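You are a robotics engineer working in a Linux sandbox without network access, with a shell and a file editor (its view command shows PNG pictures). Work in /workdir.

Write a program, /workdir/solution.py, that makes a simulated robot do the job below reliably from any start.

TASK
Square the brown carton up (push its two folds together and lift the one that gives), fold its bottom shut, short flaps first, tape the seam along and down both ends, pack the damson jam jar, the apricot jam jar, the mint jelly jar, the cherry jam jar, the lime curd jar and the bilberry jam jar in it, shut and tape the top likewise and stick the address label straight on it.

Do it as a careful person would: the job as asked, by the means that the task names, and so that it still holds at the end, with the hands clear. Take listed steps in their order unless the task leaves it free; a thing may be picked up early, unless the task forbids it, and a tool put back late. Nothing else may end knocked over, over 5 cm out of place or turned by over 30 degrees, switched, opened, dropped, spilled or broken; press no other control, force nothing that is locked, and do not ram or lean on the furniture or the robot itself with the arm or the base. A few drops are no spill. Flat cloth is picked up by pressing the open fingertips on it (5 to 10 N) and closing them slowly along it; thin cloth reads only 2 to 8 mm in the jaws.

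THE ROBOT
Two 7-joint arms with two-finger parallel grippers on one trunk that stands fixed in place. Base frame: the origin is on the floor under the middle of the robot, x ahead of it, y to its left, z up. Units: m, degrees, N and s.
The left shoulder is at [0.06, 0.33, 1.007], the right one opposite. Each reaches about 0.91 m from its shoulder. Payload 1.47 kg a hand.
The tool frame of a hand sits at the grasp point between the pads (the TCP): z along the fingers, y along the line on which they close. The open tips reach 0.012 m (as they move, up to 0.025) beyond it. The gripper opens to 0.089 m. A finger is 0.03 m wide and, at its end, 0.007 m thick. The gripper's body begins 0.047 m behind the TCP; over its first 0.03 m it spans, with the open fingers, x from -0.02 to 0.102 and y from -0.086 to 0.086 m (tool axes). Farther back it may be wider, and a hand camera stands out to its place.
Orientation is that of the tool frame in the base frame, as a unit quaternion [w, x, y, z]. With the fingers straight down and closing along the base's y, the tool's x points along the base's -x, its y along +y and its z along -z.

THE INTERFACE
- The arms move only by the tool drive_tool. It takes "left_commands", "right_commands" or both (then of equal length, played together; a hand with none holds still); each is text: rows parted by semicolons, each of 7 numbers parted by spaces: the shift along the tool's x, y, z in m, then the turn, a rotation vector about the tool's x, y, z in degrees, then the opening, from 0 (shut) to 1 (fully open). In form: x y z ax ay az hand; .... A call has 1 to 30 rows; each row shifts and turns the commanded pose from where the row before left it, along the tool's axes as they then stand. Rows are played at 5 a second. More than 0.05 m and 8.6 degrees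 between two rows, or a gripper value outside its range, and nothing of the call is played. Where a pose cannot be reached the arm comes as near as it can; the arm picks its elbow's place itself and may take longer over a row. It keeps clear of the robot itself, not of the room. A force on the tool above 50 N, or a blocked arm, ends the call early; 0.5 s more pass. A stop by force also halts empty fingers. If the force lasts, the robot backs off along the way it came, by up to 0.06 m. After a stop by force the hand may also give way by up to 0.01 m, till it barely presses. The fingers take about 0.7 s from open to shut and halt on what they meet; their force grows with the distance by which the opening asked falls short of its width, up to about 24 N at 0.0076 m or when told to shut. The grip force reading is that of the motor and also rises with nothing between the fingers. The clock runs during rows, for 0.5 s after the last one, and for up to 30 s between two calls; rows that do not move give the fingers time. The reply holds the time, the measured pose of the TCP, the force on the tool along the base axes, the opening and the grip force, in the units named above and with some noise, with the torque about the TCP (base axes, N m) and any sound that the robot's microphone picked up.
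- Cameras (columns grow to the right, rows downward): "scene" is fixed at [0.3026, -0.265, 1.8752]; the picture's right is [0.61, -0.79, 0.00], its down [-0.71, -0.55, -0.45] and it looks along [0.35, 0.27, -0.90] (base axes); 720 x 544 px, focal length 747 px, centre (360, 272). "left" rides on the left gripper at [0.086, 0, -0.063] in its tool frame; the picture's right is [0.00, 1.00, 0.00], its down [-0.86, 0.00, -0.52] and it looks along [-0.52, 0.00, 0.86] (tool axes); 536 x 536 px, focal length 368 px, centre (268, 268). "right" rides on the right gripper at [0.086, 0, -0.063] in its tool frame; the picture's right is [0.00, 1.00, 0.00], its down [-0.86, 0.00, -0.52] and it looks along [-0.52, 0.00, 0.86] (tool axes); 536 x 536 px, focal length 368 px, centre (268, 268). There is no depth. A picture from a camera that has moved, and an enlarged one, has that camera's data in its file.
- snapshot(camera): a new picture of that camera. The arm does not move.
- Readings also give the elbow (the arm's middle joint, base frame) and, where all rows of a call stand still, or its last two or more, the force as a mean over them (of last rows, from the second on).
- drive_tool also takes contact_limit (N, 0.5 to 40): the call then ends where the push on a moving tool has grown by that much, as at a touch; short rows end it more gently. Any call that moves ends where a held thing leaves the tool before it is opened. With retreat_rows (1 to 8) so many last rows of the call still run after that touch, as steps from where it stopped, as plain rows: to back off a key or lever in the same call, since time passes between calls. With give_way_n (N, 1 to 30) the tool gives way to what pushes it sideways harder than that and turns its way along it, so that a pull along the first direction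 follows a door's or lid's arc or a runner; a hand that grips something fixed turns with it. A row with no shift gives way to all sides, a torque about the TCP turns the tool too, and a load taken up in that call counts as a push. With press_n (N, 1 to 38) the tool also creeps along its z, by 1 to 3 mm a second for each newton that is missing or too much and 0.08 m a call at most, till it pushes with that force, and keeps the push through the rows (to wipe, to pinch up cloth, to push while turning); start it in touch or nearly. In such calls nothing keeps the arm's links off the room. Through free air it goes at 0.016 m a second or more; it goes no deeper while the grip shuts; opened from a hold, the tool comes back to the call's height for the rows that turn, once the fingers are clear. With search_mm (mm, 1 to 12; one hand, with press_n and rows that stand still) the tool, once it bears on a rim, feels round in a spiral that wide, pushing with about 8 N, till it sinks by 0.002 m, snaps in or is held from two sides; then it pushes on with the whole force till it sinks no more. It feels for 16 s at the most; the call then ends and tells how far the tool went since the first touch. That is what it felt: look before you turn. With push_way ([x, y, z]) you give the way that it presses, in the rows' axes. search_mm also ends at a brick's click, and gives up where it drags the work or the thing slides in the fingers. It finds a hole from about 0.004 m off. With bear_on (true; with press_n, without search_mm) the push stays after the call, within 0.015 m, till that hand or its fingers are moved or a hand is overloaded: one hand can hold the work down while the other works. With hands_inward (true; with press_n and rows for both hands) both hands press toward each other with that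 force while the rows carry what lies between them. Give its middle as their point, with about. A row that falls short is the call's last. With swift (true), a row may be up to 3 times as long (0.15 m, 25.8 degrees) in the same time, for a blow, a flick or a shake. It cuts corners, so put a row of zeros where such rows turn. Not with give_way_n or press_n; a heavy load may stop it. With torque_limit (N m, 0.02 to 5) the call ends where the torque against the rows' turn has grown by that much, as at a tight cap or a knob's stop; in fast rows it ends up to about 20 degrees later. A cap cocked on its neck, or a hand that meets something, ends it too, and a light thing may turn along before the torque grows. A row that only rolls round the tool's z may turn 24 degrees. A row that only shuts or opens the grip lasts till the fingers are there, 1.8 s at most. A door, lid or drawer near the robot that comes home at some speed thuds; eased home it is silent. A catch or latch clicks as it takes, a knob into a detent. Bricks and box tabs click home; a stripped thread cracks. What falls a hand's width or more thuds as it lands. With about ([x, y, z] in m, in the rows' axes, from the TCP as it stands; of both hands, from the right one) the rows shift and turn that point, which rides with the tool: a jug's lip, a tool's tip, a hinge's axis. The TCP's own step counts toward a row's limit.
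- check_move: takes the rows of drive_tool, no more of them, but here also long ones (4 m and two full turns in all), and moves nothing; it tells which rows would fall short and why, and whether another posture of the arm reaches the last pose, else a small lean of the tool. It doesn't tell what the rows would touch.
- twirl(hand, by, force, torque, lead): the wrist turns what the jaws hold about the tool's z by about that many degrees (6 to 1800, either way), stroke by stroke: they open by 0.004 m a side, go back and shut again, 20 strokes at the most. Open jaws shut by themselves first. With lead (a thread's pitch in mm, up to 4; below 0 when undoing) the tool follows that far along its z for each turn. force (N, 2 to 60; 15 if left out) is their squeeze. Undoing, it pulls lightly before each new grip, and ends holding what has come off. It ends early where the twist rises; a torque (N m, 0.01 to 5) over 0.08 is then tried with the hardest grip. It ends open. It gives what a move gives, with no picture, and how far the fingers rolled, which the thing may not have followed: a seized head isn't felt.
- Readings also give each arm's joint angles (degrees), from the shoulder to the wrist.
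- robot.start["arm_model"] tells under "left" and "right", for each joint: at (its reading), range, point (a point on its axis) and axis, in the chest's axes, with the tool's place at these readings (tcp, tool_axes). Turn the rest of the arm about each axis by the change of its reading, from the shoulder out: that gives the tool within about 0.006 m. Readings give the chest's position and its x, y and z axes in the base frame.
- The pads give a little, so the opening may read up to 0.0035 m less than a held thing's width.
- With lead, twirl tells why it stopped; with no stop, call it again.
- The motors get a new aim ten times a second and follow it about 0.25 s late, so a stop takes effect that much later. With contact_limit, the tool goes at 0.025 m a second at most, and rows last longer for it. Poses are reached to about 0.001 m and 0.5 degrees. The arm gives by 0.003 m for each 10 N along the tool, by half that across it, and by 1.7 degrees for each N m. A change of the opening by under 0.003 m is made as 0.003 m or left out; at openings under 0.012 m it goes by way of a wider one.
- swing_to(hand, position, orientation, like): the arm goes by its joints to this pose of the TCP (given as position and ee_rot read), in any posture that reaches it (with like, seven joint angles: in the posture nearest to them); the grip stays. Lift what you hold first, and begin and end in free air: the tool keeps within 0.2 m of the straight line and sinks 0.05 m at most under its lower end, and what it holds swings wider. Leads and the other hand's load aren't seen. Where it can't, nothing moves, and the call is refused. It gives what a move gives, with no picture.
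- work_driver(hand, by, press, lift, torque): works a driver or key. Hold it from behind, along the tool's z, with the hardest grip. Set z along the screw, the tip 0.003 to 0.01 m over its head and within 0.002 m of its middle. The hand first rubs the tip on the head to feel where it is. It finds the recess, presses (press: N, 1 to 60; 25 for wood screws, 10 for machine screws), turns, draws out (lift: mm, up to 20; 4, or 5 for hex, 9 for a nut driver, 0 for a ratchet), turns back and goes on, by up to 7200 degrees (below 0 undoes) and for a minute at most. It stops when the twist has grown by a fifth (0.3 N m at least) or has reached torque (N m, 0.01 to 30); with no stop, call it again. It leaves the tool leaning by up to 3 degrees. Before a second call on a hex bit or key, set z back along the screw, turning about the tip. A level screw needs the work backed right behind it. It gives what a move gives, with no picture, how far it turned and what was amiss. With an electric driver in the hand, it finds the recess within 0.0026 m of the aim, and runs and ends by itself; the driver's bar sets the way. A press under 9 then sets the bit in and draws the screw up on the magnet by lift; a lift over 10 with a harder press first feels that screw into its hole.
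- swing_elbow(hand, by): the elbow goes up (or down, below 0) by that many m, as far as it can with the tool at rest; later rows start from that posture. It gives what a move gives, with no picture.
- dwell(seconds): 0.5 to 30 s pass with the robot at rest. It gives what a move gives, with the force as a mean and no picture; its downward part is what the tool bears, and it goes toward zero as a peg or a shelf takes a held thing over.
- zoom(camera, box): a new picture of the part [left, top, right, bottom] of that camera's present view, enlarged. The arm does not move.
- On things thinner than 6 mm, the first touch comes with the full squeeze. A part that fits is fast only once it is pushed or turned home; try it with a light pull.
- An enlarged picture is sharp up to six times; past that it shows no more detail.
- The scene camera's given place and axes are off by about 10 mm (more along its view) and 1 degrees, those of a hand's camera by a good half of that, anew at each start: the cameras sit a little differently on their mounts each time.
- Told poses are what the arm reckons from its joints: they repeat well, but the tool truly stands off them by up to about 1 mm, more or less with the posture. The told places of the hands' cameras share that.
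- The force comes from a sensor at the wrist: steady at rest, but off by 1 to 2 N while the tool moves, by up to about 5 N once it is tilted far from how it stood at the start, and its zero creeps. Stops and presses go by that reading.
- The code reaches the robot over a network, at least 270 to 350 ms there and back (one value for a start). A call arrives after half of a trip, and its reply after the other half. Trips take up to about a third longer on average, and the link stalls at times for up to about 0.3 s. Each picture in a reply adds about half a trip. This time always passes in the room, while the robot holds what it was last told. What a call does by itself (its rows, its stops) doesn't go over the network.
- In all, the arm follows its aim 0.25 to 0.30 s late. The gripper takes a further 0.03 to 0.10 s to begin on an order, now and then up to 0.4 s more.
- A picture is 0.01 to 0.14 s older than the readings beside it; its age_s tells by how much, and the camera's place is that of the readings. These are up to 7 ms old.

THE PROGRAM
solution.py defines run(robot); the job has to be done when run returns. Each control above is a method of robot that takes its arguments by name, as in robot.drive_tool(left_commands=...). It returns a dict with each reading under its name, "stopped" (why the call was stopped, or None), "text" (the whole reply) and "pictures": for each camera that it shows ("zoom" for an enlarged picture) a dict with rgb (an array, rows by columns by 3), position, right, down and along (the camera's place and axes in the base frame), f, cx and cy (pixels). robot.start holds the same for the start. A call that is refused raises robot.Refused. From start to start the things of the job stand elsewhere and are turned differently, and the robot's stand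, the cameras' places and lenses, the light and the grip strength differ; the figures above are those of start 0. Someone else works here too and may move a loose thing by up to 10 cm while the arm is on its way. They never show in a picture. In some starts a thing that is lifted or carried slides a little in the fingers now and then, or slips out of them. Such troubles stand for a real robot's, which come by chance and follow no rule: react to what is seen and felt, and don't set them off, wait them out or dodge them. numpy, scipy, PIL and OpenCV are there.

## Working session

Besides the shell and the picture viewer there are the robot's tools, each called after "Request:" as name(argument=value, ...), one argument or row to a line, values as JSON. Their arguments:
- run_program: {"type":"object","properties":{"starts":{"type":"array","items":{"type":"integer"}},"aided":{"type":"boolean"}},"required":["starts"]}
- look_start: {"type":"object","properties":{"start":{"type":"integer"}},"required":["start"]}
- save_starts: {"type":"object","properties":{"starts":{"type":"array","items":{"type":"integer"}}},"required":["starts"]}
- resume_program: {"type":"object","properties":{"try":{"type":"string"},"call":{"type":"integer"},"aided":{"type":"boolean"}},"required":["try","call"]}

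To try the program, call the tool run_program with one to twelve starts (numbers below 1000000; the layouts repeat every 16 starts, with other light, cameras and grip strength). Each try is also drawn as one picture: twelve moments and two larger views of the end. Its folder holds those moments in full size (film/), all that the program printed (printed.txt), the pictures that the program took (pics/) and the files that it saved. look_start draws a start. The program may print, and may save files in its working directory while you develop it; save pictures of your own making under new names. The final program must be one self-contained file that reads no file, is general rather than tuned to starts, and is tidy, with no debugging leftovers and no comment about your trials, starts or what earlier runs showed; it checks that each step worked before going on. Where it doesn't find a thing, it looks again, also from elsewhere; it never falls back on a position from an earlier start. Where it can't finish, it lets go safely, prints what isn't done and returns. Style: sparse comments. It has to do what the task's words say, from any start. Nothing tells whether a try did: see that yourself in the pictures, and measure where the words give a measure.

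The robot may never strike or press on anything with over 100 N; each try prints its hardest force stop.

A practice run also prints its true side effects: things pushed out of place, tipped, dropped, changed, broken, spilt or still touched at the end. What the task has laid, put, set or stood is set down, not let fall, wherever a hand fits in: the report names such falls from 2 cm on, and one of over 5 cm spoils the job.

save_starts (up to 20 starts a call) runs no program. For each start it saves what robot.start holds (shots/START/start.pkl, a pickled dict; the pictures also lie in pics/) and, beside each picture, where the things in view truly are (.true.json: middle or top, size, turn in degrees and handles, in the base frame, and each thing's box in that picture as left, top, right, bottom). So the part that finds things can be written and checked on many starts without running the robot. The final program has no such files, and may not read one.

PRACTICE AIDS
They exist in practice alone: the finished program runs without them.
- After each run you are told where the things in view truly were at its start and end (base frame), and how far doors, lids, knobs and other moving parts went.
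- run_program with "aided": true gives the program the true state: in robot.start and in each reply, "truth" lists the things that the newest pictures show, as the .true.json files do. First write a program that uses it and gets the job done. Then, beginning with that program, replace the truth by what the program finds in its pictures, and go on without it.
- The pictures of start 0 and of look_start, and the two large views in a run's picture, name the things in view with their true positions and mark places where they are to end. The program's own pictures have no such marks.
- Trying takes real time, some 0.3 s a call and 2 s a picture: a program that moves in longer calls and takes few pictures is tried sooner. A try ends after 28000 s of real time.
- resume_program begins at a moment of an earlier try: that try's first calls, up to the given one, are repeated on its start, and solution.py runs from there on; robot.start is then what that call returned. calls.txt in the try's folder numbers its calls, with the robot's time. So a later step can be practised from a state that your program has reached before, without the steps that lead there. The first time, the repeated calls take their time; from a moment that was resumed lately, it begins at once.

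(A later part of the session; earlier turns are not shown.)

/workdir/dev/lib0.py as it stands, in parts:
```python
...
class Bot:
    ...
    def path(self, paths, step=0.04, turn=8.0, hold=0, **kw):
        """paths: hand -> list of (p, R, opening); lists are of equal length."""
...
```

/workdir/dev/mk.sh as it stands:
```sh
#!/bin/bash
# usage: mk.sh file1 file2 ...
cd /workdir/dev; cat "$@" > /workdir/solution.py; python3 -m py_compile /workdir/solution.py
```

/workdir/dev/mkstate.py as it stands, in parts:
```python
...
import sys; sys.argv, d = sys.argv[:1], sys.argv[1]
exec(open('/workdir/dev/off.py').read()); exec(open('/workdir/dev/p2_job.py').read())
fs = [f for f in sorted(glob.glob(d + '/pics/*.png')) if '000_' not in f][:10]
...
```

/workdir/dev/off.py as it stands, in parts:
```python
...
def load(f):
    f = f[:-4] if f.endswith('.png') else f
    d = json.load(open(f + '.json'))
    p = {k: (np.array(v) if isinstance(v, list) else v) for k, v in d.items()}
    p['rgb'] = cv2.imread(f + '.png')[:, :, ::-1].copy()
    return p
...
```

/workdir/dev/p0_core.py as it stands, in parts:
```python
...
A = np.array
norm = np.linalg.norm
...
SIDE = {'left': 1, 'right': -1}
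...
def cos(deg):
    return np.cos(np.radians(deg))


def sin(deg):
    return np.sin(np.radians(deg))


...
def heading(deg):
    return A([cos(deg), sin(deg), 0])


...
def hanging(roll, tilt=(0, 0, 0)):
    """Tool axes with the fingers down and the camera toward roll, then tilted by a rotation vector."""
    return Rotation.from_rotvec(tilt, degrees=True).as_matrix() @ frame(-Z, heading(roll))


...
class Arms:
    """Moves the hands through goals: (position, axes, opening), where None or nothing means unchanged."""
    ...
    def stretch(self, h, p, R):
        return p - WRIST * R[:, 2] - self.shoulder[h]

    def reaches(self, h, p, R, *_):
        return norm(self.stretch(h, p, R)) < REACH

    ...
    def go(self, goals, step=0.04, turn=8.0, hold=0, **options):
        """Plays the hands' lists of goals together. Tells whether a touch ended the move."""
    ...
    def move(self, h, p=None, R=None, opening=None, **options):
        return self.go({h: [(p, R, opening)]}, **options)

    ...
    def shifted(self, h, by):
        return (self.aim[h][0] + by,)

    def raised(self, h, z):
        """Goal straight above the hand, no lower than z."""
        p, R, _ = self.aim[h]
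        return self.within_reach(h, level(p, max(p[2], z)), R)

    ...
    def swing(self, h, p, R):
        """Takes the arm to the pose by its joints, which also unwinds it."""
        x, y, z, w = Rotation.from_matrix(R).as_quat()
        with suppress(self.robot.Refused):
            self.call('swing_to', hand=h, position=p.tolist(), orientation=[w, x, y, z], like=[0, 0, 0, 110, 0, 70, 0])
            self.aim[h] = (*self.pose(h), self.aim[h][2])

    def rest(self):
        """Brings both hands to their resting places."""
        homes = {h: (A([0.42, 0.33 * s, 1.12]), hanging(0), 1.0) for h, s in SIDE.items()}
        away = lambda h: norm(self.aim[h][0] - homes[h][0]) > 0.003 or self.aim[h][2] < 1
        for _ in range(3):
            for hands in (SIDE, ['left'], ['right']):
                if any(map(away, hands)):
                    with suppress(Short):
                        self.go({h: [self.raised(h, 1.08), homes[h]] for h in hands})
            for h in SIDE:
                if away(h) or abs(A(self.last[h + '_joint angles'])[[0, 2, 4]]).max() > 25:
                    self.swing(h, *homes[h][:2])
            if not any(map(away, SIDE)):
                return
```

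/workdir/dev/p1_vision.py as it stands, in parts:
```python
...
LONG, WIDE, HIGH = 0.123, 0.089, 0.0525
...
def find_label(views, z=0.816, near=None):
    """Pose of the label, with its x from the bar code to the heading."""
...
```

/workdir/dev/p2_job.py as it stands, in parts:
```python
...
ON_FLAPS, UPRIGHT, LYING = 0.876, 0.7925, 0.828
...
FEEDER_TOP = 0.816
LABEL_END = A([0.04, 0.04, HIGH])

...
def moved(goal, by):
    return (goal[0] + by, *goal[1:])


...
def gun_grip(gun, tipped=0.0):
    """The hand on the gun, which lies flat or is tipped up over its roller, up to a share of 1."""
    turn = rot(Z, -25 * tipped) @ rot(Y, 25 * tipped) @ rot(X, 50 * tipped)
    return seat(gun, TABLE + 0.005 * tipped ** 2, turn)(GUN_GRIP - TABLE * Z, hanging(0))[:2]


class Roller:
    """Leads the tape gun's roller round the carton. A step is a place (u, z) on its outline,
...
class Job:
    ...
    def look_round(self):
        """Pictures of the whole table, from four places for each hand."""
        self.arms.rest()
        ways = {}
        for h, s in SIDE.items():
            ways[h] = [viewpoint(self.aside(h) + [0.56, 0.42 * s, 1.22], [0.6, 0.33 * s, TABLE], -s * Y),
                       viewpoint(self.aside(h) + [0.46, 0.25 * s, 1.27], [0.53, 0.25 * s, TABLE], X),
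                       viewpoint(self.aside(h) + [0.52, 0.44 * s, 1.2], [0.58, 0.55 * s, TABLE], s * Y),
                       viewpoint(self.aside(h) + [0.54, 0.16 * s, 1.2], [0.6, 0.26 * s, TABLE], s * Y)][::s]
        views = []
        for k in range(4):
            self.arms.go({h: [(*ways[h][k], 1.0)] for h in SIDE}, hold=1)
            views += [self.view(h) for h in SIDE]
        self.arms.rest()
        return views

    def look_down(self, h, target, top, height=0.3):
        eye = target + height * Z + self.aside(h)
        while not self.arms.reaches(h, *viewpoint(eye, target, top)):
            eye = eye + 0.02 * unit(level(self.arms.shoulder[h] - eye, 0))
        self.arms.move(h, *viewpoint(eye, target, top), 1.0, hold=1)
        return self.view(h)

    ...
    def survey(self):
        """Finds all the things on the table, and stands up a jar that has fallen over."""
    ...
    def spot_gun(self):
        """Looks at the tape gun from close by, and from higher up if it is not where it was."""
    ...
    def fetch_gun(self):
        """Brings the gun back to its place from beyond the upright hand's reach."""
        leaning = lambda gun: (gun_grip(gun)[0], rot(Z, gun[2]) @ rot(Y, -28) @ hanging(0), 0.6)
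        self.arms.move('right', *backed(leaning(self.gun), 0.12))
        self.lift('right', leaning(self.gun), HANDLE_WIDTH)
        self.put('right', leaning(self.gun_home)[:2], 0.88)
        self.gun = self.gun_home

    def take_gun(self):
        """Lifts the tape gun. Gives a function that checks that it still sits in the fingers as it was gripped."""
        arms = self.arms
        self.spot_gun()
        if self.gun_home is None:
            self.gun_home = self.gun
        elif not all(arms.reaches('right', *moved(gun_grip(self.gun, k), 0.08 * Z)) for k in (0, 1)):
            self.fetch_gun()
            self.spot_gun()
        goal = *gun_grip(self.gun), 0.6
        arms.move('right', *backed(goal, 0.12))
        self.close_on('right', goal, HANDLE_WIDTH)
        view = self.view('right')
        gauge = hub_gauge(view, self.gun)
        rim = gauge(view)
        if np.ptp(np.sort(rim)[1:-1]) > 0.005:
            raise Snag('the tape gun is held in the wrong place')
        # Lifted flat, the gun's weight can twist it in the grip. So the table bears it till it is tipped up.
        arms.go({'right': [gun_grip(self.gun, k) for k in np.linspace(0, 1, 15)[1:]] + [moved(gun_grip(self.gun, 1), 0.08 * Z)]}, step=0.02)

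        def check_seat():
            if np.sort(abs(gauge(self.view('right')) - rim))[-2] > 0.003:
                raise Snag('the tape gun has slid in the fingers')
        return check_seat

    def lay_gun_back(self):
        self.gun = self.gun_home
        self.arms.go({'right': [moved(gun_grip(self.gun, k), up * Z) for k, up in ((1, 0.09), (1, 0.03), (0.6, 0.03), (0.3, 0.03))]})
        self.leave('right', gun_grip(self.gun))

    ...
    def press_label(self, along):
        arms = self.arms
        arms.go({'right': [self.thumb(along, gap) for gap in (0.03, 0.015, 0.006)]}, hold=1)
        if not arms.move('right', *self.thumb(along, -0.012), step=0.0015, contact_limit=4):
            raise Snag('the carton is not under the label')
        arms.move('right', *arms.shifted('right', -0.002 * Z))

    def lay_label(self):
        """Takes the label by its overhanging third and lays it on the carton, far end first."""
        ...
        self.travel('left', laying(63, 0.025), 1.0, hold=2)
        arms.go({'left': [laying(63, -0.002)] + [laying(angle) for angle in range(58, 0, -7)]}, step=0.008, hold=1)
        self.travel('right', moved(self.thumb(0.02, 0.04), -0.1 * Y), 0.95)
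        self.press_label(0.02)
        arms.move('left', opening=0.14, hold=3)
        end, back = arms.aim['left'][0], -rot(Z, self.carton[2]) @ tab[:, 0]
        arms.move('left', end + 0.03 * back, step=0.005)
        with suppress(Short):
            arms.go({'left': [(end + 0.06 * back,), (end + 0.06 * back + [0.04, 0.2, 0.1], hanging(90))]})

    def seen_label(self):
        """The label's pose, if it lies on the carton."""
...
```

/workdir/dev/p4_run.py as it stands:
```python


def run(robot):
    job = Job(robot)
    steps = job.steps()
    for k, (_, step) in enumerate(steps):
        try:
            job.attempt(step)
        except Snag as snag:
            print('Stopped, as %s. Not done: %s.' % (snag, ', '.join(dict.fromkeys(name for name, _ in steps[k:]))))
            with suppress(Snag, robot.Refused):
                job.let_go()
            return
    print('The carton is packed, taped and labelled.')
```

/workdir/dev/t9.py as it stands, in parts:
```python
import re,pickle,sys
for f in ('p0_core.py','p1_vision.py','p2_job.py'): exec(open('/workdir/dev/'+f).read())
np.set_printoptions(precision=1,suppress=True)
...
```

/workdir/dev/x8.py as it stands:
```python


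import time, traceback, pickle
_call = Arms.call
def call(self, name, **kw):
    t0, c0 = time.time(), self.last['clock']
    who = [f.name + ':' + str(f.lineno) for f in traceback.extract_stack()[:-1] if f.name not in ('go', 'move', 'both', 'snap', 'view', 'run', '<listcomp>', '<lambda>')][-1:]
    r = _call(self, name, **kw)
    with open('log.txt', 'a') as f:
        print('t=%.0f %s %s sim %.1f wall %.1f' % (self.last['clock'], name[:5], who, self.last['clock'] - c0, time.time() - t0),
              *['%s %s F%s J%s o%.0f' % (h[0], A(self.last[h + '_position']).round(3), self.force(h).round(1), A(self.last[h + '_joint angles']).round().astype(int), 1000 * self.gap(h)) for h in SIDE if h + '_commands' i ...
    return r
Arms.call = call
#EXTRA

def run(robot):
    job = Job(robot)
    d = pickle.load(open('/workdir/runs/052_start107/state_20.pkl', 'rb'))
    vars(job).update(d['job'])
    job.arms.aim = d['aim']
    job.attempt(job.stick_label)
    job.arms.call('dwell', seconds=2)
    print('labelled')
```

```bash
cd /workdir/runs; python - <<'E'
import glob,os,json,time,numpy as np
rows=[]
for d in sorted(glob.glob('04[2-9]_*')+glob.glob('05[0-6]_*')):
    ss=sorted(glob.glob(d+'/state_*.pkl'))
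    if len(ss)<18: continue
    t=[os.path.getmtime(p) for p in ss]
    end=os.path.getmtime(d+'/log.txt')
    w=[round(b-a) for a,b in zip(t[-3:],t[-2:]+[end])]
    if d[:3] in('043','044') and len(ss)==19: lab=w[1]; tape=w[0]
    elif len(ss)==21 or d[:3]=='042': lab=w[2]; tape=w[1]
    else: continue
    fs=sorted(glob.glob(d+'/truth_*.json'))
    T=json.load(open(fs[-1]))
    L=T.get('address label'); F=T.get('brown carton back top flap'); C=T.get('brown carton')
    if not L or not F or L['centre'][2]<0.83: continue
    c=np.array(F['centre'][:2]); yaw=np.radians((C['yaw']+90)%180-90)
    r=np.array(L['centre'][:2])-c
    u=r@[np.cos(yaw),np.sin(yaw)]; v=r@[-np.sin(yaw),np.cos(yaw)]
    rows.append((lab/min(tape,300),d,lab,tape,'u %.1f v %.1f'%(1000*u,1000*v),'z',L['centre'][2],F['centre'][2],'yaw',L.get('yaw'),C['yaw'],'size',L.get('size'),'tilt',L.get('tilt'), [ (n.split()[2][0]+n.split()[3][0],x['now']) for n,x in T.items() if 'now' in x and 'top' in n]))
for r in sorted(rows): print('%.1f'%r[0],*r[1:])
print(L,F)
E
```

```text
0.5 049_start9 68 139 u -20.8 v -3.5 z 0.845 0.843 yaw -106.0 165.0 size [0.076, 0.114, 0.0] tilt 0 [('rt', 89.9), ('bt', 90.2), ('ft', 90.2)]
0.5 043_start35 69 133 u -13.3 v -0.5 z 0.845 0.843 yaw -105.0 165.0 size [0.076, 0.114, 0.0] tilt 0 [('rt', 89.9), ('bt', 90.2), ('ft', 90.2)]
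0.5 050_start15 77 147 u -19.9 v -2.9 z 0.845 0.843 yaw -104.0 166.0 size [0.076, 0.114, 0.0] tilt 0 [('rt', 89.9), ('bt', 90.1), ('ft', 90.1)]
0.5 049_start52 76 142 u -21.1 v -2.2 z 0.845 0.843 yaw -104.0 166.0 size [0.076, 0.114, 0.0] tilt 0 [('rt', 89.8), ('bt', 90.0), ('ft', 90.0)]
0.5 043_start34 72 132 u -21.8 v -3.8 z 0.845 0.843 yaw -106.0 165.0 size [0.076, 0.114, 0.0] tilt 0 [('rt', 89.9), ('bt', 90.1), ('ft', 90.1)]
0.6 056_start108 77 137 u -16.9 v -2.5 z 0.845 0.843 yaw -105.0 165.0 size [0.076, 0.114, 0.0] tilt 0 [('rt', 89.9), ('bt', 90.1), ('ft', 90.2)]
0.6 052_start103 171 337 u -20.6 v -4.1 z 0.845 0.843 yaw -104.0 166.0 size [0.076, 0.114, 0.0] tilt 0 [('rt', 89.8), ('bt', 90.0), ('ft', 90.0)]
0.6 052_start101 176 303 u -20.2 v -1.2 z 0.845 0.843 yaw -103.0 168.0 size [0.076, 0.114, 0.0] tilt 0 [('rt', 89.8), ('bt', 90.1), ('ft', 90.1)]
0.6 056_start109 81 137 u -20.2 v -5.8 z 0.845 0.843 yaw -105.0 164.0 size [0.076, 0.114, 0.0] tilt 0 [('rt', 89.8), ('bt', 90.1), ('ft', 90.1)]
0.6 044_start53 80 132 u -20.1 v -1.9 z 0.845 0.843 yaw -105.0 166.0 size [0.076, 0.114, 0.0] tilt 0 [('rt', 89.9), ('bt', 90.1), ('ft', 90.1)]
0.7 044_start56 91 139 u -18.6 v -4.0 z 0.845 0.843 yaw -105.0 165.0 size [0.076, 0.114, 0.0] tilt 0 [('rt', 89.9), ('bt', 90.1), ('ft', 90.1)]
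0.8 051_start55 244 607 u -19.4 v -1.1 z 0.845 0.843 yaw -106.0 165.0 size [0.076, 0.114, 0.0] tilt 0 [('rt', 89.8), ('bt', 90.1), ('ft', 90.1)]
0.8 051_start52 243 298 u -19.9 v -2.9 z 0.845 0.843 yaw -104.0 166.0 size [0.076, 0.114, 0.0] tilt 0 [('rt', 89.8), ('bt', 90.1), ('ft', 90.1)]
0.9 049_start10 115 135 u -20.6 v -0.3 z 0.845 0.843 yaw -105.0 165.0 size [0.076, 0.114, 0.0] tilt 0 [('rt', 89.8), ('bt', 90.1), ('ft', 90.1)]
1.1 052_start102 338 305 u -19.6 v -4.2 z 0.845 0.843 yaw -105.0 165.0 size [0.076, 0.114, 0.0] tilt 0 [('rt', 89.8), ('bt', 90.1), ('ft', 90.1)]
1.1 056_start112 151 134 u -19.9 v -2.9 z 0.845 0.843 yaw -105.0 166.0 size [0.076, 0.114, 0.0] tilt 0 [('rt', 89.8), ('bt', 90.1), ('ft', 90.1)]
1.1 056_start114 148 131 u -21.1 v -2.5 z 0.845 0.843 yaw -105.0 165.0 size [0.076, 0.114, 0.0] tilt 0 [('rt', 89.8), ('bt', 90.1), ('ft', 90.1)]
1.2 056_start113 146 126 u -18.7 v -0.2 z 0.845 0.843 yaw -107.0 164.0 size [0.076, 0.114, 0.0] tilt 0 [('rt', 89.8), ('bt', 90.1), ('ft', 90.1)]
1.2 052_start106 350 298 u -20.8 v -3.5 z 0.845 0.843 yaw -104.0 165.0 size [0.076, 0.114, 0.0] tilt 0 [('rt', 89.8), ('bt', 90.1), ('ft', 90.1)]
1.2 042_start22 267 227 u -17.9 v -2.7 z 0.845 0.843 yaw -105.0 165.0 size [0.076, 0.114, 0.0] tilt 0 [('rt', 89.9), ('bt', 90.1), ('ft', 90.1)]
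1.2 056_start111 164 135 u -21.3 v -1.6 z 0.845 0.843 yaw -104.0 165.0 size [0.076, 0.114, 0.0] tilt 0 [('rt', 89.8), ('bt', 90.1), ('ft', 90.1)]
1.3 052_start100 360 278 u -18.9 v -3.0 z 0.845 0.843 yaw -105.0 165.0 size [0.076, 0.114, 0.0] tilt 0 [('rt', 89.7), ('bt', 89.9), ('ft', 89.9)]
1.6 050_start13 492 360 u -20.1 v -2.3 z 0.845 0.843 yaw -105.0 165.0 size [0.076, 0.114, 0.0] tilt 0 [('rt', 89.9), ('bt', 90.1), ('ft', 90.1)]
1.9 056_start115 257 133 u -16.7 v -3.4 z 0.845 0.843 yaw -106.0 165.0 size [0.076, 0.114, 0.0] tilt 0 [('ft', 90.1), ('rt', 89.8), ('bt', 90.1), ('lt', 89.8)]
2.0 056_start110 274 134 u -21.1 v -2.5 z 0.845 0.843 yaw -106.0 165.0 size [0.076, 0.114, 0.0] tilt 0 [('rt', 89.8), ('bt', 90.1), ('ft', 90.1)]
2.0 051_start28 614 315 u -16.5 v -4.1 z 0.845 0.843 yaw -105.0 166.0 size [0.076, 0.114, 0.0] tilt 0 [('rt', 89.9), ('bt', 90.2), ('ft', 90.2)]
2.4 051_start11 711 306 u -223.1 v 268.4 z 1.07 0.843 yaw -180.0 165.0 size [0.076, 0.114, 0.0] tilt 90 [('rt', 89.8), ('bt', 90.1), ('ft', 90.1)]
3.2 052_start104 951 307 u -19.7 v -3.5 z 0.845 0.843 yaw -103.0 167.0 size [0.076, 0.114, 0.0] tilt 0 [('rt', 89.8), ('bt', 90.1), ('ft', 90.1)]
4.3 052_start107 1278 445 u -18.6 v -4.0 z 0.845 0.843 yaw -105.0 165.0 size [0.076, 0.114, 0.0] tilt 0 [('rt', 89.8), ('bt', 90.1), ('ft', 90.1)]
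4.9 043_start32 712 145 u -19.6 v -4.2 z 0.845 0.843 yaw -105.0 165.0 size [0.076, 0.114, 0.0] tilt 0 [('rt', 89.8), ('bt', 90.1), ('ft', 90.1)]
8.6 044_start49 1202 139 u -20.8 v -3.5 z 0.845 0.843 yaw -106.0 165.0 size [0.076, 0.114, 0.0] tilt 0 [('rt', 89.9), ('bt', 90.1), ('ft', 90.1)]
{'name': 'address label', 'centre': [0.553, 0.054, 0.845], 'size': [0.076, 0.114, 0.0], 'yaw': -106.0, 'tilt': 0, 'foot_top_z': [0.845, 0.845]} {'name': 'brown carton back top flap', 'centre': [0.57, 0.053, 0.843], 'handles': [[0.561, 0.019, 0.843]], 'moves': 'turns', 'axis': [0.96, -0.26, 0.0], 'pivot': [0.582, 0.094, 0.843], 'now': 90.1, 'shut_open': [90.0, 0.0]}
```

```bash
cd /workdir/dev; for f in p0_core p1_vision p2_job; do cp $f.py $f.v8; done
python - <<'E'
import re
s=open('p0_core.py').read()
old=s[s.index("    def rest(self):"):]
new='''    def rest(self, hands=tuple(SIDE)):
        """Brings the hands to their resting places."""
        homes = {h: (A([0.42, 0.33 * SIDE[h], 1.12]), hanging(0), 1.0) for h in hands}
        away = lambda h: norm(self.aim[h][0] - homes[h][0]) > 0.003 or self.aim[h][2] < 1
        for _ in range(3):
            for group in [hands] + [[h] for h in hands]:
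                if any(map(away, group)):
                    with suppress(Short):
                        self.go({h: [self.raised(h, 1.08), homes[h]] for h in group})
            for h in hands:
                if away(h) or abs(A(self.last[h + '_joint angles'])[[0, 2, 4]]).max() > 25:
                    self.swing(h, *homes[h][:2])
            if not any(map(away, hands)):
                return
'''
s=s.replace(old,new); open('p0_core.py','w').write(s)
s=open('p2_job.py').read()
s=s.replace("LABEL_END = A([0.04, 0.04, HIGH])","LABEL_END = A([0.04, 0.0435, HIGH])")
s=s.replace('''            arms.go({'left': [(end + 0.06 * back,), (end + 0.06 * back + [0.04, 0.2, 0.1], hanging(90))]})
''','''            arms.go({'left': [(end + 0.06 * back,), (end + 0.06 * back + [0.04, 0.2, 0.1], hanging(90))]})
        arms.rest(['left'])
''')
s=s.replace('''        self.arms.rest()
        seen, whiteness = find_label([self.look_down('left', middle, X)], middle[2], middle)
        self.arms.rest()
''','''        seen, whiteness = find_label([self.look_down('right', middle, X)], middle[2], middle)
''')
open('p2_job.py','w').write(s)
E
grep -n "def find_label" -A28 p1_vision.py; sed -n '/# The label/,/# The whole job/p' p2_job.py
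```

```text
410:def find_label(views, z=0.816, near=None):
411-    """Pose of the label, with its x from the bar code to the heading."""
412-    white = Outline(sides(rectangle(-0.057, 0.057, -0.038, 0.038, z)), A([0.5, -0.5, -0.5]))
413-    band = Outline(sides(rectangle(-0.024, -0.008, -0.033, 0.033, z)), A([0, 1, -0.5]))
414-    found = []
415-    for view in views:
416-        places, rgb, valid = view.overhead(z, 0.004)
417-        blue = np.log(rgb[..., 2] + 30)
418-        score = disc_contrast(blur(blue, 2), 6, 16) * ndimage.minimum_filter(valid, 15)
419-        for at in peaks(score, 0.15, 15)[:3] if near is None else [None]:
420-            pose, fit = white.fit([view], [*(places[at] if near is None else near)[:2], 0], 0.025, 90)
421-            ways = A([pose, pose + [0, 0, 180]])
422-            red = band.strengths(view, band.pieces, ways, 4).mean(1)
423-            found.append((fit + red.max(), ways[red.argmax()]))
424-    if not found:
425-        return None, 0
426-    score, pose = max(found, key=lambda f: f[0])
427-    pose, fit = white.fit(views, pose, 0.004, 3)
428-    return np.r_[pose[:2], wrap(pose[2])], score
    # The label

    def thumb(self, along, gap):
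        """The shut right hand on the label, so far from its far end."""
        return seat(self.carton, self.height)(*touch(LABEL_END - along * X, Z, rot(X, 20) @ hanging(0), 0, gap))

    def press_label(self, along):
        arms = self.arms
        arms.go({'right': [self.thumb(along, gap) for gap in (0.03, 0.015, 0.006)]}, hold=1)
        if not arms.move('right', *self.thumb(along, -0.012), step=0.0015, contact_limit=4):
            raise Snag('the carton is not under the label')
        arms.move('right', *arms.shifted('right', -0.002 * Z))

    def lay_label(self):
        """Takes the label by its overhanging third and lays it on the carton, far end first."""
        arms = self.arms
        arms.rest()
        seen, whiteness = find_label([self.look_down('left', level(self.label, FEEDER_TOP), X, 0.26)])
        if whiteness < 0.9:
            raise Snag('the label is not where it was')
        self.label = seen
        tab = rot(Y, 32)

        def pinch(hinge, swing, opening=None):
            """The hand on the label's near third, whose crease lies at hinge."""
            R = tab @ rot(Z, swing) @ frame(X, Y)
            return hinge - 0.021 * tab[:, 0] - tip(0) * R[:, 2], R, opening
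        feeder, crease = seat(self.label, FEEDER_TOP), -0.019 * X
        peeling = [crease + [-0.02, 0, 0.02], crease + [-0.07, 0, 0.05], crease + [-0.07, 0, 0.17]]
        for swing in (0, 20, -20, 40, -40, 55):
            way = [feeder(*pinch(hinge, swing)) for hinge in [crease - 0.05 * X] + peeling]
            if min(norm(arms.stretch('left', *goal[:2])) for goal in way) > 0.25:
                break
        self.travel('left', feeder(*pinch(crease + [-0.05, 0, 0.01], swing, 0.6)), 0.93)
        arms.move('left', *feeder(*pinch(crease, swing)), step=0.01)
        arms.move('left', opening=0, hold=4)
        arms.go({'left': way[1:]}, step=0.012)
        at = seat(self.carton, self.height)
        laying = lambda angle, lift=0.0: at(*pinch(LABEL_END + 0.076 * A([-cos(angle), 0, sin(angle)]) + lift * Z, swing))
        self.travel('left', laying(63, 0.025), 1.0, hold=2)
        arms.go({'left': [laying(63, -0.002)] + [laying(angle) for angle in range(58, 0, -7)]}, step=0.008, hold=1)
        self.travel('right', moved(self.thumb(0.02, 0.04), -0.1 * Y), 0.95)
        self.press_label(0.02)
        arms.move('left', opening=0.14, hold=3)
        end, back = arms.aim['left'][0], -rot(Z, self.carton[2]) @ tab[:, 0]
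        arms.move('left', end + 0.03 * back, step=0.005)
        with suppress(Short):
            arms.go({'left': [(end + 0.06 * back,), (end + 0.06 * back + [0.04, 0.2, 0.1], hanging(90))]})
        arms.rest(['left'])

    def seen_label(self):
        """The label's pose, if it lies on the carton."""
        middle = seat(self.carton, self.height)(LABEL_END - 0.057 * X, np.eye(3))[0]
        seen, whiteness = find_label([self.look_down('right', middle, X)], middle[2], middle)
        return seen if whiteness > 0.9 else None

    def stick_label(self):
        arms = self.arms
        laid = self.retries and self.seen_label() is not None
        if not laid:
            self.lay_label()
        for along in (0.057, 0.095) + (0.02,) * bool(laid):
            arms.move('right', *arms.shifted('right', 0.03 * Z))
            self.press_label(along)
        arms.move('right', *arms.shifted('right', 0.08 * Z))
        seen = self.seen_label()
        if seen is None or abs(wrap(seen[2] - self.carton[2], 180)) > 8:
            raise Snag('the label does not lie straight on the carton')

    # The whole job
```

```bash
cd /workdir/dev; ./mk.sh p0_core.py p1_vision.py p2_job.py x8.py
```

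```text
(no output)
```

Request:
resume_program(
  try="052_start107",
  call=471,
  aided=true,
)

```text
start 107: the program ran to its end; ended at 1241 s after 30 calls; force stops 0; side effects: none; picture: runs/065_start107/film.png
truly, at the start (base frame, m): brown carton middle [0.579, 0.151, 0.742], turned -79.0 degrees; damson jam jar middle [0.482, 0.353, 0.772], turned 134.0 degrees; brown carton inside top [0.535, 0.142, 0.828], turned -79.0 degrees; apricot jam jar middle [0.813, 0.154, 0.772], turned 55.0 degrees; mint jelly jar middle [0.773, 0.297, 0.772], turned 29.0 degrees; cherry jam jar middle [0.471, -0.196, 0.772], turned 80.0 degrees; lime curd jar middle [0.692, -0.223, 0.772], turned -71.0 degrees; bilberry jam jar middle [0.772, -0.194, 0.772], turned -4.0 degrees; address label middle [0.619, 0.427, 0.816], turned -89.0 degrees; brown carton back bottom flap middle [0.52, -0.034, 0.752], turned to 0.0 degrees (shut 90.0, open 0.0); brown carton left bottom flap middle [0.484, 0.168, 0.749], turned to 0.0 degrees (shut 90.0, open 0.0); brown carton front bottom flap middle [0.487, 0.133, 0.742], turned to 0.0 degrees (shut 90.0, open 0.0); brown carton back wall middle [0.612, -0.015, 0.752], turned to 178.0 degrees (shut 90.0, open 0.0); brown carton left wall middle [0.572, 0.186, 0.749], turned to 2.0 degrees (shut 90.0, open 0.0); brown carton back top flap middle [0.704, 0.003, 0.752], turned to 0.0 degrees (shut 90.0, open 0.0); brown carton left top flap middle [0.66, 0.203, 0.749], turned to 0.0 degrees (shut 90.0, open 0.0)
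truly, at the end (base frame, m): brown carton middle [0.527, -0.072, 0.792], turned 165.0 degrees; address label middle [0.545, 0.059, 0.845], turned -105.0 degrees; brown carton right top flap middle [0.474, 0.03, 0.839], turned to 89.7 degrees (shut 90.0, open 0.0); brown carton back top flap middle [0.564, 0.053, 0.843], turned to 90.0 degrees (shut 90.0, open 0.0); brown carton front top flap middle [0.537, -0.03, 0.843], turned to 90.0 degrees (shut 90.0, open 0.0); brown carton left top flap middle [0.627, -0.007, 0.839], turned to 89.7 degrees (shut 90.0, open 0.0); brown carton right wall middle [0.433, 0.042, 0.792], turned to 91.6 degrees (shut 90.0, open 0.0); brown carton back wall middle [0.575, 0.095, 0.792], turned to 88.4 degrees (shut 90.0, open 0.0); brown carton left wall middle [0.669, -0.019, 0.792], turned to 91.6 degrees (shut 90.0, open 0.0); label feeder middle [0.645, 0.427, 0.777], turned -89.0 degrees
truly, parts that move: brown carton back bottom flap turns from 90 (shut) to 0 (open) degrees: 0 at the start, 0 to 0 on the way, 0 at the end; brown carton left bottom flap turns from 90 (shut) to 0 (open) degrees: 0 at the start, 0 to 0 on the way, 0 at the end; brown carton front bottom flap turns from 90 (shut) to 0 (open) degrees: 0 at the start, 0 to 0 on the way, 0 at the end; brown carton back wall turns from 90 (shut) to 0 (open) degrees: 178 at the start, 88.4 to 178 on the way, 88.4 at the end; brown carton left wall turns from 90 (shut) to 0 (open) degrees: 2 at the start, 2 to 91.6 on the way, 91.6 at the end; brown carton back top flap turns from 90 (shut) to 0 (open) degrees: 0 at the start, 0 to 90.3 on the way, 90 at the end; brown carton left top flap turns from 90 (shut) to 0 (open) degrees: 0 at the start, 0 to 90 on the way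, 89.7 at the end; brown carton front top flap turns from 90 (shut) to 0 (open) degrees: 90.2 at the start, 90 to 90.2 on the way, 90 at the end
labelled
```

```bash
cd /workdir/runs; cut -c1-200 065_start107/log.txt
```

```text
t=1169 drive ['rest:281'] sim 4.5 wall 3.9 l [0.42 0.33 1.12] F[-0.2  0.   0.4] J[ 14 -22 -10 114  -4  88   4] o89 r [ 0.421 -0.33   1.122] F[ 0.1  0.5 -0.3] J[ 21 -23 -16 113  -6  89   6] o89 None
t=1172 drive ['look_down:987'] sim 2.3 wall 2.0 l [0.578 0.428 0.977] F[-0.3  0.   1. ] J[ 14  -7 -26 135   9  21 -20] o89 None
t=1172 snaps ['look_down:988'] sim 0.0 wall 0.9 None
t=1176 drive ['travel:1146'] sim 4.7 wall 4.0 l [0.514 0.434 0.85 ] F[-0.3  0.   1.3] J[ 39  10 -67 148 114  53 -44] o54 None
t=1178 drive ['lay_label:1566'] sim 2.2 wall 1.8 l [0.564 0.435 0.839] F[-0.6  0.1  0.8] J[ 35  24 -60 140 119  60 -38] o54 None
t=1181 drive ['lay_label:1567'] sim 2.3 wall 3.6 l [0.564 0.434 0.839] F[0.1 0.2 2.4] J[ 35  24 -60 140 120  60 -39] o0 None
t=1185 drive ['lay_label:1568'] sim 4.5 wall 8.8 l [0.493 0.433 1.01 ] F[-0.4 -0.1  0.9] J[ 20 -34 -40 152  66  20  -1] o0 None
t=1189 drive ['travel:1146'] sim 3.7 wall 6.5 l [0.534 0.07  0.961] F[-0.5 -0.3  1.3] J[ 36  -2  -6 132 146  12 -49] o0 None
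t=1194 drive ['lay_label:1572'] sim 5.3 wall 11.9 l [0.493 0.081 0.871] F[-0.5 -0.1  1.1] J[ 35   2  -6 143 162  27 -66] o0 None
t=1198 drive ['travel:1146'] sim 3.9 wall 9.3 r [ 0.58  -0.057  0.911] F[-0.5  0.1 -0.4] J[ 28  18  -6 108  26  45  21] o0 None
t=1200 drive ['press_label:1540'] sim 2.1 wall 5.2 r [0.58  0.043 0.876] F[ 0.  -0.1 -0.2] J[37 29 -5 98 25 41 30] o0 None
t=1203 drive ['press_label:1541'] sim 2.5 wall 6.5 r [0.58  0.043 0.869] F[-0.2  0.5  0.2] J[36 29 -5 99 26 40 29] o0 stopped in row 9 (right hand):
t=1204 drive ['press_label:1543'] sim 1.1 wall 2.7 r [0.58  0.043 0.869] F[-1.2 -0.2  2.5] J[36 29 -5 99 26 40 29] o0 None
t=1206 drive ['lay_label:1575'] sim 1.9 wall 4.2 l [0.493 0.081 0.872] F[-0.5  0.6  3. ] J[ 35   2  -6 143 162  27 -66] o12 None
t=1208 drive ['lay_label:1577'] sim 2.1 wall 4.4 l [0.468 0.087 0.887] F[-0.5 -0.2  0.6] J[ 35  -4  -6 148 163  24 -67] o12 None
t=1211 drive ['lay_label:1579'] sim 3.3 wall 6.9 l [0.483 0.294 1.003] F[0.1 0.3 1.1] J[136 -46 -93  89 134 -88 -46] o12 None
t=1215 drive ['rest:281'] sim 3.6 wall 8.1 l [0.419 0.33  1.119] F[-0.1  0.   0.2] J[ 120  -26  -91   84  153  -94 -153] o89 None
t=1221 swing ['swing:270'] sim 6.3 wall 14.0 l [0.42 0.33 1.12] F[-0.2 -0.1  0.4] J[ -2 -22   1 114   1  88  -1] o89 None
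t=1222 drive ['stick_label:1594'] sim 1.2 wall 24.9 r [0.58  0.043 0.897] F[-0.3  0.2 -0.2] J[37 27 -5 97 24 44 31] o0 None
t=1224 drive ['press_label:1540'] sim 1.8 wall 18.1 r [0.545 0.052 0.875] F[-0.2 -0.4 -0.2] J[ 39  24  -4 106  24  37  32] o0 None
t=1226 drive ['press_label:1541'] sim 2.4 wall 3.6 r [0.545 0.052 0.869] F[ 0.1 -0.2  0.9] J[ 39  25  -4 106  25  36  32] o0 stopped in row 8 (right hand):
t=1228 drive ['press_label:1543'] sim 1.1 wall 3.4 r [0.545 0.052 0.869] F[-0.9 -0.8  2.9] J[ 39  25  -4 106  25  36  32] o0 None
t=1229 drive ['stick_label:1594'] sim 1.1 wall 11.9 r [0.545 0.051 0.896] F[ 0.1 -0.2 -0.7] J[ 39  22  -5 105  23  40  34] o0 None
t=1230 drive ['press_label:1540'] sim 1.7 wall 10.3 r [0.507 0.061 0.875] F[ 0.   0.2 -0.1] J[ 42  20  -3 112  24  34  35] o0 None
t=1233 drive ['press_label:1541'] sim 2.4 wall 4.9 r [0.507 0.061 0.869] F[-0.3 -0.5  0.6] J[ 42  21  -3 112  24  33  35] o0 stopped in row 8 (right hand):
t=1234 drive ['press_label:1543'] sim 1.1 wall 2.2 r [0.507 0.061 0.869] F[-1.  -1.1  2.6] J[ 41  21  -3 112  24  33  35] o0 None
t=1235 drive ['stick_label:1596'] sim 1.3 wall 19.8 r [0.507 0.06  0.947] F[-0.2  0.1 -0.2] J[ 42  14  -4 108  19  43  40] o0 None
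t=1237 drive ['look_down:987'] sim 2.1 wall 10.5 r [0.506 0.058 1.047] F[-0.2 -0.2 -0.5] J[ 55   6  -8 105 -29  50  63] o89 None
t=1237 snaps ['look_down:988'] sim 0.0 wall 9.9 None
t=1241 dwell ['<module>:74'] sim 3.5 wall 10.4 None
```

```bash
cd /workdir/dev; cat > e1.py <<'E'
def stick_label(self):
    arms = self.arms
    self.lay_label()
    for k in range(5):
        arms.move('right', *arms.shifted('right', 0.001 * Z), step=0.0005)
    arms.call('dwell', seconds=0.5)
    arms.move('right', *arms.shifted('right', 0.005 * Z))
    arms.move('right', *arms.shifted('right', 0.01 * Z))
    arms.move('right', *arms.shifted('right', 0.01 * Z))
    arms.call('dwell', seconds=0.5)
    arms.call('dwell', seconds=0.5)
    arms.call('dwell', seconds=0.5)
    self.press_label(0.057)
    arms.move('right', *arms.shifted('right', 0.03 * Z))
    for k in range(6):
        arms.call('dwell', seconds=0.5)
Job.stick_label = stick_label
E
sed "/^#EXTRA/r e1.py" x8.py > x9.py; ./mk.sh p0_core.py p1_vision.py p2_job.py x9.py
```

```text
(no output)
```

Request:
resume_program(
  try="052_start107",
  call=471,
  aided=true,
)

```text
start 107: the program ran to its end; ended at 1253 s after 41 calls; force stops 0; side effects: none; picture: runs/066_start107/film.png
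truly, at the start (base frame, m): brown carton middle [0.579, 0.151, 0.742], turned -79.0 degrees; damson jam jar middle [0.482, 0.353, 0.772], turned 134.0 degrees; brown carton inside top [0.535, 0.142, 0.828], turned -79.0 degrees; apricot jam jar middle [0.813, 0.154, 0.772], turned 55.0 degrees; mint jelly jar middle [0.773, 0.297, 0.772], turned 29.0 degrees; cherry jam jar middle [0.471, -0.196, 0.772], turned 80.0 degrees; lime curd jar middle [0.692, -0.223, 0.772], turned -71.0 degrees; bilberry jam jar middle [0.772, -0.194, 0.772], turned -4.0 degrees; address label middle [0.619, 0.427, 0.816], turned -89.0 degrees; brown carton back bottom flap middle [0.52, -0.034, 0.752], turned to 0.0 degrees (shut 90.0, open 0.0); brown carton left bottom flap middle [0.484, 0.168, 0.749], turned to 0.0 degrees (shut 90.0, open 0.0); brown carton front bottom flap middle [0.487, 0.133, 0.742], turned to 0.0 degrees (shut 90.0, open 0.0); brown carton back wall middle [0.612, -0.015, 0.752], turned to 178.0 degrees (shut 90.0, open 0.0); brown carton left wall middle [0.572, 0.186, 0.749], turned to 2.0 degrees (shut 90.0, open 0.0); brown carton back top flap middle [0.704, 0.003, 0.752], turned to 0.0 degrees (shut 90.0, open 0.0); brown carton left top flap middle [0.66, 0.203, 0.749], turned to 0.0 degrees (shut 90.0, open 0.0)
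truly, at the end (base frame, m): brown carton middle [0.527, -0.072, 0.792], turned 165.0 degrees; address label middle [0.545, 0.059, 0.845], turned -105.0 degrees; brown carton back top flap middle [0.564, 0.053, 0.843], turned to 90.0 degrees (shut 90.0, open 0.0); brown carton right top flap middle [0.474, 0.03, 0.839], turned to 89.7 degrees (shut 90.0, open 0.0); brown carton front top flap middle [0.538, -0.03, 0.843], turned to 90.0 degrees (shut 90.0, open 0.0); brown carton back wall middle [0.575, 0.095, 0.792], turned to 88.4 degrees (shut 90.0, open 0.0); brown carton left top flap middle [0.627, -0.007, 0.839], turned to 89.7 degrees (shut 90.0, open 0.0); brown carton left wall middle [0.669, -0.019, 0.792], turned to 91.6 degrees (shut 90.0, open 0.0); label feeder middle [0.645, 0.427, 0.777], turned -89.0 degrees; red tape gun middle [0.629, -0.334, 0.769], turned 0.0 degrees; leaflet middle [0.983, 0.155, 0.873], turned -84.0 degrees
truly, parts that move: brown carton back bottom flap turns from 90 (shut) to 0 (open) degrees: 0 at the start, 0 to 0 on the way, 0 at the end; brown carton left bottom flap turns from 90 (shut) to 0 (open) degrees: 0 at the start, 0 to 0 on the way, 0 at the end; brown carton front bottom flap turns from 90 (shut) to 0 (open) degrees: 0 at the start, 0 to 0 on the way, 0 at the end; brown carton back wall turns from 90 (shut) to 0 (open) degrees: 178 at the start, 88.4 to 178 on the way, 88.4 at the end; brown carton left wall turns from 90 (shut) to 0 (open) degrees: 2 at the start, 2 to 91.6 on the way, 91.6 at the end; brown carton back top flap turns from 90 (shut) to 0 (open) degrees: 0 at the start, 0 to 90.3 on the way, 90 at the end; brown carton left top flap turns from 90 (shut) to 0 (open) degrees: 0 at the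 start, 0 to 90 on the way, 89.7 at the end; brown carton front top flap turns from 90 (shut) to 0 (open) degrees: 90.2 at the start, 90 to 90.2 on the way, 90 at the end
labelled
```

```bash
cd /workdir/runs; tail -n +11 066_start107/log.txt | cut -c1-120
```

```text
t=1200 drive ['press_label:1540'] sim 2.1 wall 3.7 r [0.58  0.043 0.876] F[-0.1 -0.1 -0.7] J[37 29 -5 98 25 41 30] o0 No
t=1202 drive ['press_label:1541'] sim 2.6 wall 4.3 r [0.58  0.043 0.869] F[ 0.  -0.3  0.7] J[36 29 -5 98 25 40 30] o0 st
t=1204 drive ['press_label:1543'] sim 1.1 wall 1.9 r [0.58  0.043 0.869] F[-0.6 -0.7  2.5] J[36 29 -5 98 25 40 30] o0 No
t=1205 drive ['lay_label:1575'] sim 1.9 wall 2.9 l [0.493 0.082 0.872] F[-1.   0.2  2.3] J[ 35   2  -7 143 161  26 -65] 
t=1208 drive ['lay_label:1577'] sim 2.1 wall 3.1 l [0.469 0.088 0.888] F[-0.5 -0.3  1. ] J[ 36  -4  -6 148 162  24 -66] 
t=1211 drive ['lay_label:1579'] sim 3.3 wall 5.3 l [0.484 0.294 1.003] F[-0.2  0.2  0.2] J[136 -47 -93  90 133 -88 -46] 
t=1214 drive ['rest:281'] sim 3.7 wall 5.9 l [0.42 0.33 1.12] F[-0.2  0.3  0.6] J[ 121  -26  -92   84  154  -95 -154] o8
t=1220 swing ['swing:270'] sim 5.4 wall 9.2 l [0.42 0.33 1.12] F[ 0.  -0.3  0.4] J[ -1 -22   0 113   0  88   0] o89 None
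t=1221 drive ['stick_label:1657'] sim 1.3 wall 1.8 r [0.58  0.043 0.869] F[-0.2 -0.5  2.3] J[36 29 -5 98 25 40 30] o0 No
t=1222 drive ['stick_label:1657'] sim 1.3 wall 1.9 r [0.58  0.043 0.869] F[0.1 0.1 0.9] J[36 29 -5 98 25 40 30] o0 None
t=1224 drive ['stick_label:1657'] sim 1.3 wall 31.6 r [0.58  0.043 0.87 ] F[-0.1 -0.3 -0.2] J[36 29 -5 98 25 41 30] o0 N
t=1225 drive ['stick_label:1657'] sim 1.3 wall 100.2 r [0.58  0.043 0.871] F[-0.3 -0.4  0. ] J[36 29 -5 98 25 41 30] o0 
t=1226 drive ['stick_label:1657'] sim 1.3 wall 14.9 r [0.58  0.043 0.872] F[-0.1 -0.5 -0.4] J[36 29 -5 98 25 41 30] o0 N
t=1228 dwell ['stick_label:1658'] sim 1.4 wall 10.3 None
t=1229 drive ['stick_label:1659'] sim 1.1 wall 5.3 r [0.58  0.043 0.878] F[ 0.   0.  -0.5] J[37 29 -5 98 25 41 30] o0 No
t=1230 drive ['stick_label:1660'] sim 1.1 wall 9.8 r [0.58  0.043 0.888] F[-0.3 -0.3 -0.3] J[37 28 -5 98 24 42 31] o0 No
t=1231 drive ['stick_label:1661'] sim 1.1 wall 10.4 r [0.579 0.043 0.897] F[-0.4 -0.2  0. ] J[37 27 -5 97 24 44 31] o0 N
t=1232 dwell ['stick_label:1662'] sim 1.4 wall 5.6 None
t=1234 dwell ['stick_label:1663'] sim 1.3 wall 6.0 None
t=1235 dwell ['stick_label:1664'] sim 1.4 wall 6.0 None
t=1237 drive ['press_label:1540'] sim 1.6 wall 6.3 r [0.544 0.052 0.876] F[-0.2 -0.4 -0.5] J[ 39  24  -4 106  24  37  32
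t=1239 drive ['press_label:1541'] sim 2.5 wall 2.2 r [0.545 0.052 0.87 ] F[-0.4 -0.2  0.7] J[ 39  25  -4 106  25  36  32
t=1240 drive ['press_label:1543'] sim 1.1 wall 1.4 r [0.545 0.052 0.869] F[-1.  -0.6  2.5] J[ 39  25  -4 106  25  36  32
t=1242 drive ['stick_label:1666'] sim 1.2 wall 6.4 r [0.544 0.052 0.897] F[-0.1  0.   0. ] J[ 39  22  -5 105  23  39  34
t=1243 dwell ['stick_label:1668'] sim 1.4 wall 10.9 None
t=1244 dwell ['stick_label:1668'] sim 1.3 wall 10.9 None
t=1246 dwell ['stick_label:1668'] sim 1.4 wall 10.8 None
t=1247 dwell ['stick_label:1668'] sim 1.3 wall 5.8 None
t=1248 dwell ['stick_label:1668'] sim 1.4 wall 5.8 None
t=1250 dwell ['stick_label:1668'] sim 1.4 wall 5.8 None
t=1253 dwell ['<module>:74'] sim 2.8 wall 6.7 None
```

```bash
cd /workdir/dev
./mk.sh p0_core.py p1_vision.py p2_job.py p4_run.py; cd /workdir; python - <<'E'
import pickle,glob,json,numpy as np
import solution as S
from solution import *
class R: pass
r=R(); r.start=pickle.load(open(sorted(glob.glob('shots/*/start.pkl'))[0],'rb'))
a=Arms(r)
guns=[]
for f in sorted(glob.glob('runs/05[26]_*/state_01.pkl')):
    g=pickle.load(open(f,'rb'))['job']['gun']; guns.append(g)
    worst=lambda g:max(norm(a.stretch('right',*moved(gun_grip(g,k),0.08*Z))) for k in (0,1))
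    print(f[5:17],g.round(3),'stretch %.3f'%worst(g),'moved out 0.1: %.3f'%max(worst(g+0.1*heading(d)) for d in range(0,360,15)),'min %.3f'%min(norm(a.stretch('right',*gun_grip(g+0.1*heading(d),k))) for d in range(0,360,15) for k in (0,1)))
E
grep -h "gun" runs/0[4-5]*/log.txt | grep VISION | wc -l; python - <<'E'
import glob,re,numpy as np
for f in sorted(glob.glob('/workdir/runs/0[4-6]*/log.txt')):
    g=[list(map(float,m.split())) for m in re.findall(r'VISION find_gun \[([^\]]*)\]',open(f).read())]
    g=np.array([x for x in g if len(x)==3])
    if len(g)>1 and np.abs(g[:,:2]-g[0,:2]).max()>0.025: print(f[14:28],g[0].round(3),g[np.abs(g[:,:2]-g[0,:2]).max(1).argmax()].round(3))
E
```

```text
052_start100 [ 0.819 -0.53   0.25 ] stretch 0.682 moved out 0.1: 0.782 min 0.481
052_start101 [ 0.717 -0.434 -0.5  ] stretch 0.547 moved out 0.1: 0.645 min 0.361
052_start102 [ 0.768 -0.482  0.   ] stretch 0.614 moved out 0.1: 0.713 min 0.419
052_start103 [ 0.769 -0.431  0.   ] stretch 0.593 moved out 0.1: 0.692 min 0.412
052_start104 [ 0.718 -0.484  0.   ] stretch 0.572 moved out 0.1: 0.671 min 0.371
052_start105 [ 0.72  -0.482  0.   ] stretch 0.573 moved out 0.1: 0.672 min 0.372
052_start106 [ 0.769 -0.482  0.25 ] stretch 0.616 moved out 0.1: 0.715 min 0.421
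052_start107 [ 0.769 -0.382  0.   ] stretch 0.575 moved out 0.1: 0.674 min 0.406
056_start108 [ 0.77  -0.433 -0.5  ] stretch 0.594 moved out 0.1: 0.692 min 0.413
056_start109 [ 0.719 -0.433 -0.5  ] stretch 0.548 moved out 0.1: 0.646 min 0.362
056_start110 [ 0.818 -0.481 -0.25 ] stretch 0.657 moved out 0.1: 0.756 min 0.468
056_start111 [ 0.72  -0.532  0.25 ] stretch 0.600 moved out 0.1: 0.698 min 0.388
056_start112 [ 0.818 -0.433 -0.25 ] stretch 0.638 moved out 0.1: 0.737 min 0.461
056_start113 [ 0.668 -0.434 -1.75 ] stretch 0.499 moved out 0.1: 0.598 min 0.313
056_start114 [ 0.768 -0.532  0.25 ] stretch 0.640 moved out 0.1: 0.739 min 0.434
056_start115 [ 0.719 -0.58   0.25 ] stretch 0.627 moved out 0.1: 0.726 min 0.406
303
044_start52/lo [ 0.819 -0.529  0.25 ] [ 0.844 -0.526  0.25 ]
051_start10/lo [ 0.77  -0.482  0.   ] [  0.739  -0.389 -33.   ]
```

```bash
cd /workdir/dev; python - <<'E'
s=open('p2_job.py').read()
old=s[s.index("        self.spot_gun()\n        if self.gun_home is None:"):s.index("        goal = *gun_grip(self.gun), 0.6")]
new='''        reached = lambda gun: all(arms.reaches('right', *moved(gun_grip(gun, k), 0.08 * Z)) for k in (0, 1))
        self.spot_gun()
        if self.gun_home is None:
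            self.gun_home = next(filter(reached, self.gun - np.outer(np.arange(0, 0.2, 0.01), X)), self.gun)
        if not reached(self.gun - 0.015 * X):
            self.fetch_gun()
            self.spot_gun()
'''
s=s.replace(old,new); open('p2_job.py','w').write(s)
E
sed -n '/# Taping/,/def tape(/p' p2_job.py
cat > x10.py <<'E'


def run(robot):
    job = Job(robot)
    arms = job.arms
    job.survey()
    job.spot_gun()
    print('start', job.gun.round(3))
    job.gun_home = job.gun + [0.09, -0.02, -20]
    job.fetch_gun()
    job.gun_home = None
    arms.rest()
    for k in range(2):
        check = job.take_gun()
        print('home', job.gun_home.round(3), 'taken at', job.gun.round(3))
        arms.move('right', *Roller(arms, job.work, UPRIGHT).beside, hold=1)
        check()
        job.lay_gun_back()
        arms.rest()
E
./mk.sh p0_core.py p1_vision.py p2_job.py x10.py
```

```text
    # Taping

    def spot_gun(self):
        """Looks at the tape gun from close by, and from higher up if it is not where it was."""
        for height in (0.3, 0.45, 0.3, 0.3):
            seen = find_gun([self.look_down('right', place([[-0.16, 0.032, 0.78]], self.gun)[0], heading(self.gun[2]), height)])
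            if seen is not None:
                shift, self.gun = norm((seen - self.gun)[:2]), seen
                if shift < 0.02 and height < 0.4:
                    return
        raise Snag('the tape gun is not where it was')

    def fetch_gun(self):
        """Brings the gun back to its place from beyond the upright hand's reach."""
        leaning = lambda gun: (gun_grip(gun)[0], rot(Z, gun[2]) @ rot(Y, -28) @ hanging(0), 0.6)
        self.arms.move('right', *backed(leaning(self.gun), 0.12))
        self.lift('right', leaning(self.gun), HANDLE_WIDTH)
        self.put('right', leaning(self.gun_home)[:2], 0.88)
        self.gun = self.gun_home

    def take_gun(self):
        """Lifts the tape gun. Gives a function that checks that it still sits in the fingers as it was gripped."""
        arms = self.arms
        reached = lambda gun: all(arms.reaches('right', *moved(gun_grip(gun, k), 0.08 * Z)) for k in (0, 1))
        self.spot_gun()
        if self.gun_home is None:
            self.gun_home = next(filter(reached, self.gun - np.outer(np.arange(0, 0.2, 0.01), X)), self.gun)
        if not reached(self.gun - 0.015 * X):
            self.fetch_gun()
            self.spot_gun()
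        goal = *gun_grip(self.gun), 0.6
        arms.move('right', *backed(goal, 0.12))
        self.close_on('right', goal, HANDLE_WIDTH)
        view = self.view('right')
        gauge = hub_gauge(view, self.gun)
        rim = gauge(view)
        if np.ptp(np.sort(rim)[1:-1]) > 0.005:
            raise Snag('the tape gun is held in the wrong place')
        # Lifted flat, the gun's weight can twist it in the grip. So the table bears it till it is tipped up.
        arms.go({'right': [gun_grip(self.gun, k) for k in np.linspace(0, 1, 15)[1:]] + [moved(gun_grip(self.gun, 1), 0.08 * Z)]}, step=0.02)

        def check_seat():
            if np.sort(abs(gauge(self.view('right')) - rim))[-2] > 0.003:
                raise Snag('the tape gun has slid in the fingers')
        return check_seat

    def lay_gun_back(self):
        self.gun = self.gun_home
        self.arms.go({'right': [moved(gun_grip(self.gun, k), up * Z) for k, up in ((1, 0.09), (1, 0.03), (0.6, 0.03), (0.3, 0.03))]})
        self.leave('right', gun_grip(self.gun))

    def tape(self):
```

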